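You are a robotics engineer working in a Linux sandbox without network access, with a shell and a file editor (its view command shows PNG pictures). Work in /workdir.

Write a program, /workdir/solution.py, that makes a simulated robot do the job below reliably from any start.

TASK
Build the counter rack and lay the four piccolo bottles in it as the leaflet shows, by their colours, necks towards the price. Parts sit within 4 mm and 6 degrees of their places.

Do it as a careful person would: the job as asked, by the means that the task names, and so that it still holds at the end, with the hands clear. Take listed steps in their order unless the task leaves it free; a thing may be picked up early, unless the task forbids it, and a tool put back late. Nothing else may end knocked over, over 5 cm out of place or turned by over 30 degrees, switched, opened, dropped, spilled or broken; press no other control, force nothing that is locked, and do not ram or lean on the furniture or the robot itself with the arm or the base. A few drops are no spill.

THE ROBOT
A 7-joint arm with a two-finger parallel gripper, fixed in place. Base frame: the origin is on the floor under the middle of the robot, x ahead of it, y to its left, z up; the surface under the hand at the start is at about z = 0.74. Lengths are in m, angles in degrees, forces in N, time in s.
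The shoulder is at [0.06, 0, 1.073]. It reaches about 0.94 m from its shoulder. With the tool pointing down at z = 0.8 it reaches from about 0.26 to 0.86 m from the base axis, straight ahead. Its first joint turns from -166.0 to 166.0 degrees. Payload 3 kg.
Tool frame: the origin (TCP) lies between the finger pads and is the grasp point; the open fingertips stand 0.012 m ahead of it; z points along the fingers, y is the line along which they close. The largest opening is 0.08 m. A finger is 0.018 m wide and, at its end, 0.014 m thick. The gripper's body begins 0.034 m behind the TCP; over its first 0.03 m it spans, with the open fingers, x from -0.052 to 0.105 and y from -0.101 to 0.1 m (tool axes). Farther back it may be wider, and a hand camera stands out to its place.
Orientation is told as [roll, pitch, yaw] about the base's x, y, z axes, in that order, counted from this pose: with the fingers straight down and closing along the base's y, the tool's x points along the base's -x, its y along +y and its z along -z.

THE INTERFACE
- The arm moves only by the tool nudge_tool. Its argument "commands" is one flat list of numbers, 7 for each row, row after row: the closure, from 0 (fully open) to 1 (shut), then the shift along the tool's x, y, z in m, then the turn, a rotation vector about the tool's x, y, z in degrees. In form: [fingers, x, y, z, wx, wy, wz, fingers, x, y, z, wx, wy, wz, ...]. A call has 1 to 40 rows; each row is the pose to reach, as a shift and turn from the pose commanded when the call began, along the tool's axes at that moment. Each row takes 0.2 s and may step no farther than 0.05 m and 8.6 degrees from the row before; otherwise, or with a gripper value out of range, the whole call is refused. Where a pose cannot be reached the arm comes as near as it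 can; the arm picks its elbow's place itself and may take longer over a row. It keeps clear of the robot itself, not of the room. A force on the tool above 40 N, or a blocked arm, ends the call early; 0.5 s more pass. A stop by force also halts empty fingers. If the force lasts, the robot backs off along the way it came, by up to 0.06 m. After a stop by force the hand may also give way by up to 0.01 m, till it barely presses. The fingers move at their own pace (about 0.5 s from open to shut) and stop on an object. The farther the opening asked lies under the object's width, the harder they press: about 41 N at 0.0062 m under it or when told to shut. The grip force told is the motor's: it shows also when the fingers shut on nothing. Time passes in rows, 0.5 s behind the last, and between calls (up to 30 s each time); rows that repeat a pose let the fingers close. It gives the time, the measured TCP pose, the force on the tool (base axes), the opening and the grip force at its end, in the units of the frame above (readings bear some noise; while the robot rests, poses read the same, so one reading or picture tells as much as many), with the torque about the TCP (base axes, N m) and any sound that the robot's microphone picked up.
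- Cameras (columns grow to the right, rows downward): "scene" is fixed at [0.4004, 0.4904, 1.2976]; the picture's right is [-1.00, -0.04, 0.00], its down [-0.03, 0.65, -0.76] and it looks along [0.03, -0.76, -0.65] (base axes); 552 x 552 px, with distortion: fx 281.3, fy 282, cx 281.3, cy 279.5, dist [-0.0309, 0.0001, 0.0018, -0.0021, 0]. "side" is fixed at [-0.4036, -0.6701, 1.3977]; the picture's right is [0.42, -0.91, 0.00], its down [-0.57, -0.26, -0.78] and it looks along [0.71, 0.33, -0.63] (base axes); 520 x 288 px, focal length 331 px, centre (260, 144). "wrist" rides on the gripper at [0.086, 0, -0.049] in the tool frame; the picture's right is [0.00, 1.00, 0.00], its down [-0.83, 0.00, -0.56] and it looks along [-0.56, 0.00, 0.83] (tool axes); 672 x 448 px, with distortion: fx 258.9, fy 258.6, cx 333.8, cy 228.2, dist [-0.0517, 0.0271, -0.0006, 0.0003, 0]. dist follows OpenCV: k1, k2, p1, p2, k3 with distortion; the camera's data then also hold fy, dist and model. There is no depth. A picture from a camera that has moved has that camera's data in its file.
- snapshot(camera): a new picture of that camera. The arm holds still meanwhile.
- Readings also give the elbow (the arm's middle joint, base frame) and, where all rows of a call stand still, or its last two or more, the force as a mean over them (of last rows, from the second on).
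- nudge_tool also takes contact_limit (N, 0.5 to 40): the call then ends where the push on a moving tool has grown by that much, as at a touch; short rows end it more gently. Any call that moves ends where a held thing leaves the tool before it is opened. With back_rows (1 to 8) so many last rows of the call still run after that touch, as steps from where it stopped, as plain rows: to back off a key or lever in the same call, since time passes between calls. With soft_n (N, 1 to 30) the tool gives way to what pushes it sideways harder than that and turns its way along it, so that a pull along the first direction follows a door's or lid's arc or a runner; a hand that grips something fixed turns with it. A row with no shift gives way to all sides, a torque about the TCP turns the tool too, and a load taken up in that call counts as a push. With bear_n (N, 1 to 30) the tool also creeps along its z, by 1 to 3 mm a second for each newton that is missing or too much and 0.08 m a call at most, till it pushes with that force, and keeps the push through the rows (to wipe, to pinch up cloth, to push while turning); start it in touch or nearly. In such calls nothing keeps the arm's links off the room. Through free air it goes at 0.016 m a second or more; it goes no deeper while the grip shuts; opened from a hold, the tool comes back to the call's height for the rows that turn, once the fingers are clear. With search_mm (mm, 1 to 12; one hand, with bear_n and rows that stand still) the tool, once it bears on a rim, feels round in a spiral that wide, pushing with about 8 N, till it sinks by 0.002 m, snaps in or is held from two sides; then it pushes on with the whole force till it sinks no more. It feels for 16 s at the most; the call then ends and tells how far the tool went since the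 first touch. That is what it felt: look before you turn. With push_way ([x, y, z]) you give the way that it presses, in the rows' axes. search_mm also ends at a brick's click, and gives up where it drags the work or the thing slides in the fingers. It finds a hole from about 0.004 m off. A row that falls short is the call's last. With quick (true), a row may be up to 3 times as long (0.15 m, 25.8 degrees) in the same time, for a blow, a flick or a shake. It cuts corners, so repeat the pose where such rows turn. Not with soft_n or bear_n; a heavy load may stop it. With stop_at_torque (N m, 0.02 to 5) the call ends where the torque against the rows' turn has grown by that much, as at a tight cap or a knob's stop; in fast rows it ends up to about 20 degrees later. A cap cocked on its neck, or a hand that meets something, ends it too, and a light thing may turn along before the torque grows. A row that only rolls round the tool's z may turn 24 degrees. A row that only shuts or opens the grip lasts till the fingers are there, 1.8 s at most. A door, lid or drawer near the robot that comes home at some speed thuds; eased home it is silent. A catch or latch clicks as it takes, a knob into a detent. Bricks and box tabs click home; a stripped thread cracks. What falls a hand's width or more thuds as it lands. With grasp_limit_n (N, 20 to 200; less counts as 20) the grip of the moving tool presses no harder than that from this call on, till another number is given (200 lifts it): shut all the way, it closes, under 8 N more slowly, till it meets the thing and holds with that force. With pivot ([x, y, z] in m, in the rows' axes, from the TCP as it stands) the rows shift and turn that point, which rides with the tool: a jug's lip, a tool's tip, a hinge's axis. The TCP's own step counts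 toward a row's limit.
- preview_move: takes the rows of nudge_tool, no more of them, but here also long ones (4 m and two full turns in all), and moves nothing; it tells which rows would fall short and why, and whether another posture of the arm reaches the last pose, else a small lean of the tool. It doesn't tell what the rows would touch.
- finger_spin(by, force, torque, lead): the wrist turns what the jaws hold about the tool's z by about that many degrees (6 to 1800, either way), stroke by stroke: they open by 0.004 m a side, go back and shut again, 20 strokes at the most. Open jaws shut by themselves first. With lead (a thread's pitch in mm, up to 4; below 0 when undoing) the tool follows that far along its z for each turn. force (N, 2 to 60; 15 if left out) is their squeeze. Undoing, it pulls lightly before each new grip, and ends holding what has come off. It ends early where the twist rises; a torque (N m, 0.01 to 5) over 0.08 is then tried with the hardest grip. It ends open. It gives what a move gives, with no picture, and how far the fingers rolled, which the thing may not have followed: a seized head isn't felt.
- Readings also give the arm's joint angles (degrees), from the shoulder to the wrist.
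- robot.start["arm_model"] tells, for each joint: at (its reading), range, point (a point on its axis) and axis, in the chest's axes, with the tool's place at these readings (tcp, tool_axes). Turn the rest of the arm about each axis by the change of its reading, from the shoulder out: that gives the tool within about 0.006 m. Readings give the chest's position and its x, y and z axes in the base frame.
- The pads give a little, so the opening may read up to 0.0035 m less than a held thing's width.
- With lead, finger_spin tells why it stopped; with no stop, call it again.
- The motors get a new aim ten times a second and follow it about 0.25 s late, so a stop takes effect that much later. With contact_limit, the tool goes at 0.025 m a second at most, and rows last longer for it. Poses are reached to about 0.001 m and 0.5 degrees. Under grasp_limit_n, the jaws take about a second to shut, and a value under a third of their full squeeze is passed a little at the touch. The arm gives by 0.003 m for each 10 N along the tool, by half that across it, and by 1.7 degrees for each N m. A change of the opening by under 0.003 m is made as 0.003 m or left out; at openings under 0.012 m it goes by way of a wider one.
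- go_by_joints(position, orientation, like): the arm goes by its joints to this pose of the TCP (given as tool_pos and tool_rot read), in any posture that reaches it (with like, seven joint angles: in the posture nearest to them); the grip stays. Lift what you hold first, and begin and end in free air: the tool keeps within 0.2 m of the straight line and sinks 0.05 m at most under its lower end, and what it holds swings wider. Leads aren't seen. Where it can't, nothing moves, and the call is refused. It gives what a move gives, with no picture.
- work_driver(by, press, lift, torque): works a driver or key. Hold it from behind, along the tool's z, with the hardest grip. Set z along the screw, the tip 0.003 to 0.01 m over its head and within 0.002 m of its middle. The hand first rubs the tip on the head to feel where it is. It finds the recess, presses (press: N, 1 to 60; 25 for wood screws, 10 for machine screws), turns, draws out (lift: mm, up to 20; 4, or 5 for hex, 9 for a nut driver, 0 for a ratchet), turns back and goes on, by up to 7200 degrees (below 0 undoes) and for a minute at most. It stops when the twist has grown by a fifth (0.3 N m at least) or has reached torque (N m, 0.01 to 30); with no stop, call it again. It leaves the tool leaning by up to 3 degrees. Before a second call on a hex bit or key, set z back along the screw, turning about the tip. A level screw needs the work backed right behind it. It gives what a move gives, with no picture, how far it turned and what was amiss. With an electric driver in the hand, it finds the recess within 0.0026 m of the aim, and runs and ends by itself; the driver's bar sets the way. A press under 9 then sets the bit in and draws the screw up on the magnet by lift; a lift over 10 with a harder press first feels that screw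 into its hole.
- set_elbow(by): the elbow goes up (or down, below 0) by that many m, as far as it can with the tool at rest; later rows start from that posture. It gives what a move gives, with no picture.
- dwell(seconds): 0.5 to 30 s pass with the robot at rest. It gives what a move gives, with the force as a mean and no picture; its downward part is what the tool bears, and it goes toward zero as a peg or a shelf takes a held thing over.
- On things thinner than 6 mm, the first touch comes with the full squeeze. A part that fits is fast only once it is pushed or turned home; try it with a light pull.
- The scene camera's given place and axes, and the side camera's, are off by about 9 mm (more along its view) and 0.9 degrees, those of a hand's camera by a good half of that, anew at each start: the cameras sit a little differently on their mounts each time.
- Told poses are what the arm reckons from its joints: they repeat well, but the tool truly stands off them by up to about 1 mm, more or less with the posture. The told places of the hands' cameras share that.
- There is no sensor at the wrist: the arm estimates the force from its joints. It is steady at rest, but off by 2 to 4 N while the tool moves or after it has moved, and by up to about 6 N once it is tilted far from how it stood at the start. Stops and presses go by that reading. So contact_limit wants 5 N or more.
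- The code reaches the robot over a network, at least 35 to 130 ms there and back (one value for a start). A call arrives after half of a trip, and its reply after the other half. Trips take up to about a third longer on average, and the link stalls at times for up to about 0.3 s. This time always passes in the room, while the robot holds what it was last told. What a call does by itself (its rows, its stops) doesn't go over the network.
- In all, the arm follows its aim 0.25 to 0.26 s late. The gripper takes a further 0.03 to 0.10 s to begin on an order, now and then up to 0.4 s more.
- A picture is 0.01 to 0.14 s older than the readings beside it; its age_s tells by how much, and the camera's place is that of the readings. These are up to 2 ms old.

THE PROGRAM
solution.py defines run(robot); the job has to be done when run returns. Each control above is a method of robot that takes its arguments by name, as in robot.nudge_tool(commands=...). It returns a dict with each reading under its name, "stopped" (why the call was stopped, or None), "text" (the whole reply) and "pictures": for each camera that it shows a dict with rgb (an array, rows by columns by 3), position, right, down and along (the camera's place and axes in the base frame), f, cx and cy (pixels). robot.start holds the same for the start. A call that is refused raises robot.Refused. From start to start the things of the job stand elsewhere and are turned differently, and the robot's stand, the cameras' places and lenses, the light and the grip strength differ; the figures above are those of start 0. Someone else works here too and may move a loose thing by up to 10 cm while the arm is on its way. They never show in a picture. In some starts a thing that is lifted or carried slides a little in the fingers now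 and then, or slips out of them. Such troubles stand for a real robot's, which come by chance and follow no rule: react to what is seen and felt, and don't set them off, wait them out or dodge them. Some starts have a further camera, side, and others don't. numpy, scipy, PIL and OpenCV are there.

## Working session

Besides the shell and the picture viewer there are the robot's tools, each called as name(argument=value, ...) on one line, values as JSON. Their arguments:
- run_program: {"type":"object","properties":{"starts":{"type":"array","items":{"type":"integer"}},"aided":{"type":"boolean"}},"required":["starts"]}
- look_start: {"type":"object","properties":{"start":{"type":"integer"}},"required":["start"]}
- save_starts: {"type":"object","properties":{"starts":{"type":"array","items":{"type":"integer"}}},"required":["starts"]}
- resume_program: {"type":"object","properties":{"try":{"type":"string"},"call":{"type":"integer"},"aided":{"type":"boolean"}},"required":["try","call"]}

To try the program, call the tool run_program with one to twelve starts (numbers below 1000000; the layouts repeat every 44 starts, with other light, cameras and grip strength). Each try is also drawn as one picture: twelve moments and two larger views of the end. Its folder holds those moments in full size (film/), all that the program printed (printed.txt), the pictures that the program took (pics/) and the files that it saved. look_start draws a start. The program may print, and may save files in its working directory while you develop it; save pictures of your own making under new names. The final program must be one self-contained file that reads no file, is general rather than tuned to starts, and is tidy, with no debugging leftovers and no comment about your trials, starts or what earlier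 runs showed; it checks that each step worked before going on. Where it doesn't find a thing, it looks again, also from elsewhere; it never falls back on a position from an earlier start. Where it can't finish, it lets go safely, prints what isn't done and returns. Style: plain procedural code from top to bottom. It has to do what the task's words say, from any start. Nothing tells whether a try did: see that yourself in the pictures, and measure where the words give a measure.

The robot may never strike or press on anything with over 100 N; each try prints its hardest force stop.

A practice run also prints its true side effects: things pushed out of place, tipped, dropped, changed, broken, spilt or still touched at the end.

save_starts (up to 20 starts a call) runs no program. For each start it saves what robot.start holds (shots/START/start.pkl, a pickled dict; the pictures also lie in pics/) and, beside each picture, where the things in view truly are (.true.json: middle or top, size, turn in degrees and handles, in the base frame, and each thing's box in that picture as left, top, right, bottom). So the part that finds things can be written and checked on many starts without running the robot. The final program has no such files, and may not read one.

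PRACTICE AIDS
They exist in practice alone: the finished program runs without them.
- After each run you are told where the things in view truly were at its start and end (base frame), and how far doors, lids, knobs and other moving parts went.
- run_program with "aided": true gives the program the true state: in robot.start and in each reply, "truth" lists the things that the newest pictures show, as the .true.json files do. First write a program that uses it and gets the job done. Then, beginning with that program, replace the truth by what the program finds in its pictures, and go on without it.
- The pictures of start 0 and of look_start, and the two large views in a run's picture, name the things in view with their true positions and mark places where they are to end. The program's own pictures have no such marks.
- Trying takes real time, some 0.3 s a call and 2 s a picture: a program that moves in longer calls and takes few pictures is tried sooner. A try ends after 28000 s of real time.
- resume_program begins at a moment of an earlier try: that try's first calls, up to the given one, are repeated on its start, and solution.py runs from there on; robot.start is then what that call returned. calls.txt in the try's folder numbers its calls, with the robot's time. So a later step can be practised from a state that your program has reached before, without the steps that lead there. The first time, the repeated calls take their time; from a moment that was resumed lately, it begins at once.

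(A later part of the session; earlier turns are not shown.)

```bash
cd /workdir; f=runs/006_start2; grep -E "PICK|PLACE|RESULT|LOST|moved" $f/printed.txt | cut -c1-170 | sed -n '1,8p;15,22p;39,52p'; awk '/PLACE post 0/,/RESULT/' $f/printed.txt | cut -c1-200;  awk '/PLACE low/,/RESULT/' $f/printed.txt | cut -c1-200; grep -v "\]  $" $f/printed.txt | grep "^ t" | cut -c1-500 | head; ls $f | head -50 | tr '\n' ' '
```

```text
PICK bottle 0
   moved piccolo bottle [0.168, 0.601, 0.775] 49.0 90 -> [0.168, 0.601, 0.957] 49.0 90 rel tcp [ 15. -13.  -2.]
PLACE bottle 0
   moved piccolo bottle [0.168, 0.601, 0.957] 49.0 90 -> [0.467, 0.4, 0.958] 121.0 90 rel tcp [17. 10. -2.]
   moved piccolo bottle [0.467, 0.4, 0.958] 121.0 90 -> [0.449, 0.39, 0.824] 122.0 90 rel tcp [17. 10. -2.]
   moved piccolo bottle [0.449, 0.39, 0.824] 122.0 90 -> [0.45, 0.39, 0.796] 122.0 90 rel tcp [16. 10. -2.]
RESULT bottle [-39.2   3.3  56. ] 0.0 90
PICK bottle 1
PICK post 0
   moved rack post [0.636, 0.317, 0.798] -47.0 0 -> [0.635, 0.316, 0.943] -47.0 0 rel tcp [ -0.  -0. -17.]
PLACE post 0
   moved rack post [0.635, 0.316, 0.943] -47.0 0 -> [0.436, 0.31, 0.942] -50.0 0 rel tcp [ -1.  -0. -18.]
   moved rack post [0.436, 0.31, 0.942] -50.0 0 -> [0.436, 0.311, 0.833] -50.0 0 rel tcp [ -1.   0. -18.]
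   moved rack post [0.436, 0.311, 0.833] -50.0 0 -> [0.437, 0.311, 0.817] -50.0 1 rel tcp [ -0.   0. -18.]
   moved rack post [0.437, 0.311, 0.817] -50.0 1 -> [0.436, 0.311, 0.807] -48.0 0 rel tcp [ -1.   0. -28.]
RESULT post [-99.6  57.5  67. ] -170.0 0
PLACE post 3
   moved rack post [0.759, 0.186, 0.942] -47.0 1 -> [0.427, 0.541, 0.941] -34.0 1 rel tcp [  0.   0. -19.]
   moved rack post [0.427, 0.541, 0.941] -34.0 1 -> [0.427, 0.54, 0.833] -34.0 1 rel tcp [  0.  -0. -19.]
   moved rack post [0.427, 0.54, 0.833] -34.0 1 -> [0.428, 0.542, 0.807] -34.0 0 rel tcp [  0.   0. -19.]
RESULT post [ 99.6 -57.5  67. ] -156.0 0
PICK low cradle 0
   moved low cradle rail [0.635, 0.17, 0.762] -60.0 0 -> [0.635, 0.17, 0.956] -60.0 0 rel tcp [-0.  1. -4.]
PLACE low cradle 0
   moved low cradle rail [0.635, 0.17, 0.956] -60.0 0 -> [0.383, 0.396, 0.956] -58.0 0 rel tcp [-0.  0. -4.]
   moved low cradle rail [0.383, 0.396, 0.956] -58.0 0 -> [0.384, 0.396, 0.876] -58.0 0 rel tcp [-0.  1. -4.]
   moved low cradle rail [0.384, 0.396, 0.876] -58.0 0 -> [0.383, 0.395, 0.849] -58.0 0 rel tcp [-1. -0. -4.]
RESULT low cradle [  0.5  57.5 109. ] -180.0 0
PICK tall cradle 0
   moved tall cradle rail [0.568, 0.128, 0.768] -47.0 0 -> [0.568, 0.128, 0.956] -47.0 0 rel tcp [ 0. -0. -5.]
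PLACE post 0
 t 68.0 to [0.4367 0.311  0.96  ] [ 0.   0.  39.5] err [-0.2 -0.7 -0.4] [0.2 0.  0.3] F [1.4, -0.8, 1.2] [0.13, 0.04, -0.07] w 0.0193 29.0 q [35.1, -1.0, 4.3, 137.8, 0.4, 43.1, -0.6]  
   moved rack post [0.635, 0.316, 0.943] -47.0 0 -> [0.436, 0.31, 0.942] -50.0 0 rel tcp [ -1.  -0. -18.]
 t 69.4 to [0.4372 0.3113 0.8506] [ 0.   0.  39.5] err [-0.2 -0.3  0.5] [ 0.  -0.1  0.2] F [1.2, -0.7, -0.5] [0.1, -0.02, 0.13] w 0.0193 28.6 q [35.1, 13.1, 4.2, 139.8, -2.2, 27.0, 1.4]  
   moved rack post [0.436, 0.31, 0.942] -50.0 0 -> [0.436, 0.311, 0.833] -50.0 0 rel tcp [ -1.   0. -18.]
 t 70.4 to [0.4378 0.3113 0.8506] [ 0.   0.  39.5] err [-0.1 -0.3  0.1] [ 0.  -0.1  0.2] F [1.0, -0.3, -0.7] [0.0, -0.05, 0.12] w 0.0193 28.7 q [35.0, 13.2, 4.2, 139.6, -2.2, 27.1, 1.4]  
 t 72.3 to [0.4378 0.3113 0.8216] [ 0.   0.  39.5] err [-0.6 -0.3 13.3] [ 0.  -0.1  0.2] F [0.5, 0.7, 2.7] [-0.09, 0.13, -0.01] w 0.0193 28.9 q [37.8, 15.6, 1.6, 139.5, -1.0, 24.9, 0.5] stopped in row
   moved rack post [0.436, 0.311, 0.833] -50.0 0 -> [0.437, 0.311, 0.817] -50.0 1 rel tcp [ -0.   0. -18.]
 t 73.5 to [0.4372 0.311  0.8349] [ 0.   0.  39.7] err [0.1 0.  0.1] [0. 0. 0.] F [1.5, 0.9, 1.0] [-0.11, 0.04, 0.0] w 0.0404 0.1 q [37.8, 15.6, 1.6, 139.5, -1.0, 24.9, 0.5]  
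   moved rack post [0.437, 0.311, 0.817] -50.0 1 -> [0.436, 0.311, 0.807] -48.0 0 rel tcp [ -1.   0. -28.]
 t 74.8 to [0.4372 0.311  0.8849] [ 0.   0.  39.7] err [ 0.5 -0.7  0.5] [ 0.  -0.1  0. ] F [2.6, -0.8, 0.0] [0.16, 0.08, -0.11] w 0.0404 0.0 q [37.3, 8.3, 2.0, 139.7, -0.5, 32.0, 0.1]  
 t 75.7 to [0.4372 0.311  0.96  ] [ 0.   0.  39.7] err [ 0.3 -0.2  0.6] [ 0.  -0.1  0. ] F [-2.3, -1.7, 1.3] [0.32, -0.33, -0.11] w 0.08 0.0 q [36.9, -1.0, 2.5, 137.7, 0.1, 43.1, -0.3]  
RESULT post [-99.6  57.5  67. ] -170.0 0
PLACE low cradle 0
 t 163.6 to [0.3837 0.3958 0.96  ] [  0.   0. 122.] err [-0.5 -0.2  0. ] [-0.1  0.2  0.1] F [0.5, -1.1, -1.8] [0.22, -0.1, -0.12] w 0.0177 28.7 q [31.3, 2.6, 19.5, 133.4, -1.5, 44.1, -70.2]  
   moved low cradle rail [0.635, 0.17, 0.956] -60.0 0 -> [0.383, 0.396, 0.956] -58.0 0 rel tcp [-0.  0. -4.]
 t 165.0 to [0.3839 0.3954 0.88  ] [  0.   0. 122.] err [0.4 0.  0.3] [-0.1  0.2  0.1] F [0.3, -0.5, -0.2] [0.19, -0.08, 0.01] w 0.0177 28.5 q [31.8, 12.5, 18.3, 135.2, -7.5, 33.0, -66.1]  
   moved low cradle rail [0.383, 0.396, 0.956] -58.0 0 -> [0.384, 0.396, 0.876] -58.0 0 rel tcp [-0.  1. -4.]
 t 166.0 to [0.3835 0.3952 0.88  ] [  0.   0. 122.] err [-0.4 -0.1  0.4] [-0.1  0.2  0.1] F [0.5, -0.1, -0.2] [0.24, -0.03, -0.01] w 0.0177 28.7 q [31.9, 12.4, 18.4, 135.4, -7.5, 33.0, -66.0]  
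 t 168.2 to [0.3835 0.3952 0.851 ] [  0.   0. 122.] err [-0.   0.   2.3] [-0.1  0.1  0. ] F [-0.4, 1.5, 7.0] [-0.13, -0.07, -0.05] w 0.0177 29.6 q [32.5, 16.3, 17.3, 135.3, -9.9, 29.5, -64.3]  
   moved low cradle rail [0.384, 0.396, 0.876] -58.0 0 -> [0.383, 0.395, 0.849] -58.0 0 rel tcp [-1. -0. -4.]
 t 170.0 to [0.3835 0.3952 0.851 ] [  0.   0. 122.] err [-0.   0.1  2.3] [-0.1  0.1  0.1] F [0.2, 1.9, 1.4] [-0.11, -0.1, 0.01] w 0.0398 0.0 q [32.4, 16.2, 17.3, 135.3, -9.9, 29.5, -64.3]  
 t 171.3 to [0.3835 0.3952 0.901 ] [  0.   0. 122.] err [-0.2 -0.3  0.5] [-0.1  0.   0.1] F [1.4, -0.6, -0.3] [0.08, 0.14, -0.17] w 0.0398 0.1 q [30.9, 9.6, 19.5, 135.2, -5.6, 35.7, -67.4]  
 t 172.2 to [0.3835 0.3952 0.96  ] [  0.   0. 122.] err [-0.3 -0.3 -0.2] [-0.1  0.   0.1] F [1.0, 0.7, -0.2] [-0.01, 0.09, -0.13] w 0.0796 0.0 q [30.1, 2.5, 20.7, 133.6, -1.3, 44.0, -70.4]  
RESULT low cradle [  0.5  57.5 109. ] -180.0 0
 t 22.3 to [0.4332 0.3797 0.7938] [  0.   0. 212.] err [0.4 0.1 4.2] [0. 0. 0.] F [-1.7, -0.9, -0.3] [0.09, -0.24, 0.06] w 0.0514 29.5 q [33.0, 26.5, 11.2, 129.7, -11.9, 24.7, -158.1] stopped in row 9: the force on the tool changed by as much as was asked; the commanded pose now lies on the row's line, as far along as the tool got 
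 t 47.0 to [0.3911 0.447  0.7926] [  0.   0. 212.] err [-0.1  0.4  5. ] [ 0.   0.  -0.1] F [-0.6, -0.8, -1.2] [0.12, -0.19, 0.07] w 0.0516 29.5 q [33.3, 30.3, 18.7, 124.4, -20.0, 28.2, -144.5] stopped in row 9: the force on the tool changed by as much as was asked; the commanded pose now lies on the row's line, as far along as the tool got 
 t 72.3 to [0.4378 0.3113 0.8216] [ 0.   0.  39.5] err [-0.6 -0.3 13.3] [ 0.  -0.1  0.2] F [0.5, 0.7, 2.7] [-0.09, 0.13, -0.01] w 0.0193 28.9 q [37.8, 15.6, 1.6, 139.5, -1.0, 24.9, 0.5] stopped in row 7: the force on the tool changed by as much as was asked; the commanded pose now lies on the row's line, as far along as the tool got 
 t 95.6 to [0.33   0.4804 0.8211] [ 0.   0.  60.6] err [1.  0.1 3. ] [ 0.2  0.2 -0. ] F [0.4, 1.4, 0.2] [-0.06, 0.06, 0.06] w 0.0193 29.0 q [51.1, 24.7, 8.9, 126.4, -7.2, 29.6, 4.9] stopped in row 8: the force on the tool changed by as much as was asked; the commanded pose now lies on the row's line, as far along as the tool got 
 t 144.3 to [0.4276 0.5416 0.823 ] [ 0.   0.  55.8] err [0.2 0.2 2.7] [-0.1 -0.2 -0.2] F [-1.0, -0.9, 0.7] [0.08, -0.18, 0.06] w 0.0193 29.4 q [50.2, 37.4, 6.1, 102.9, -5.9, 39.8, 3.9] stopped in row 8: the force on the tool changed by as much as was asked; the commanded pose now lies on the row's line, as far along as the tool got 
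 t 222.0 to [0.4329 0.3794 0.8749] [  0.   0. 212.] err [ 0.3 -0.   3.1] [0.2 0.1 0.4] F [0.9, 0.6, 0.4] [-0.07, -0.07, 0.04] w 0.0514 29.0 q [5.9, 19.3, 38.8, 130.4, -20.9, 36.1, -152.2] stopped in row 9: the force on the tool changed by as much as was asked; the commanded pose now lies on the row's line, as far along as the tool got 
001_start.pkl 002_high_bottle.pkl 003_near_bottle.pkl 004_at_bottle.pkl 005_grip.pkl 006_lift.pkl 007_over.pkl 008_hover.pkl 009_down.pkl 010_open.pkl 011_done.pkl 012_high_bottle.pkl 013_near_bottle.pkl 014_at_bottle.pkl 015_grip.pkl 016_lift.pkl 017_over.pkl 018_hover.pkl 019_down.pkl 020_open.pkl 021_done.pkl 022_high_post.pkl 023_near_post.pkl 024_at_post.pkl 025_grip.pkl 026_lift.pkl 027_over.pkl 028_hover.pkl 029_down.pkl 030_open.pkl 031_done.pkl 032_high_post.pkl 033_near_post.pkl 034_at_post.pkl 035_grip.pkl 036_lift.pkl 037_over.pkl 038_hover.pkl 039_down.pkl 040_open.pkl 041_done.pkl 042_high_post.pkl 043_near_post.pkl 044_at_post.pkl 045_grip.pkl 046_lift.pkl 047_over.pkl 048_hover.pkl 049_down.pkl 050_open.pkl 
```

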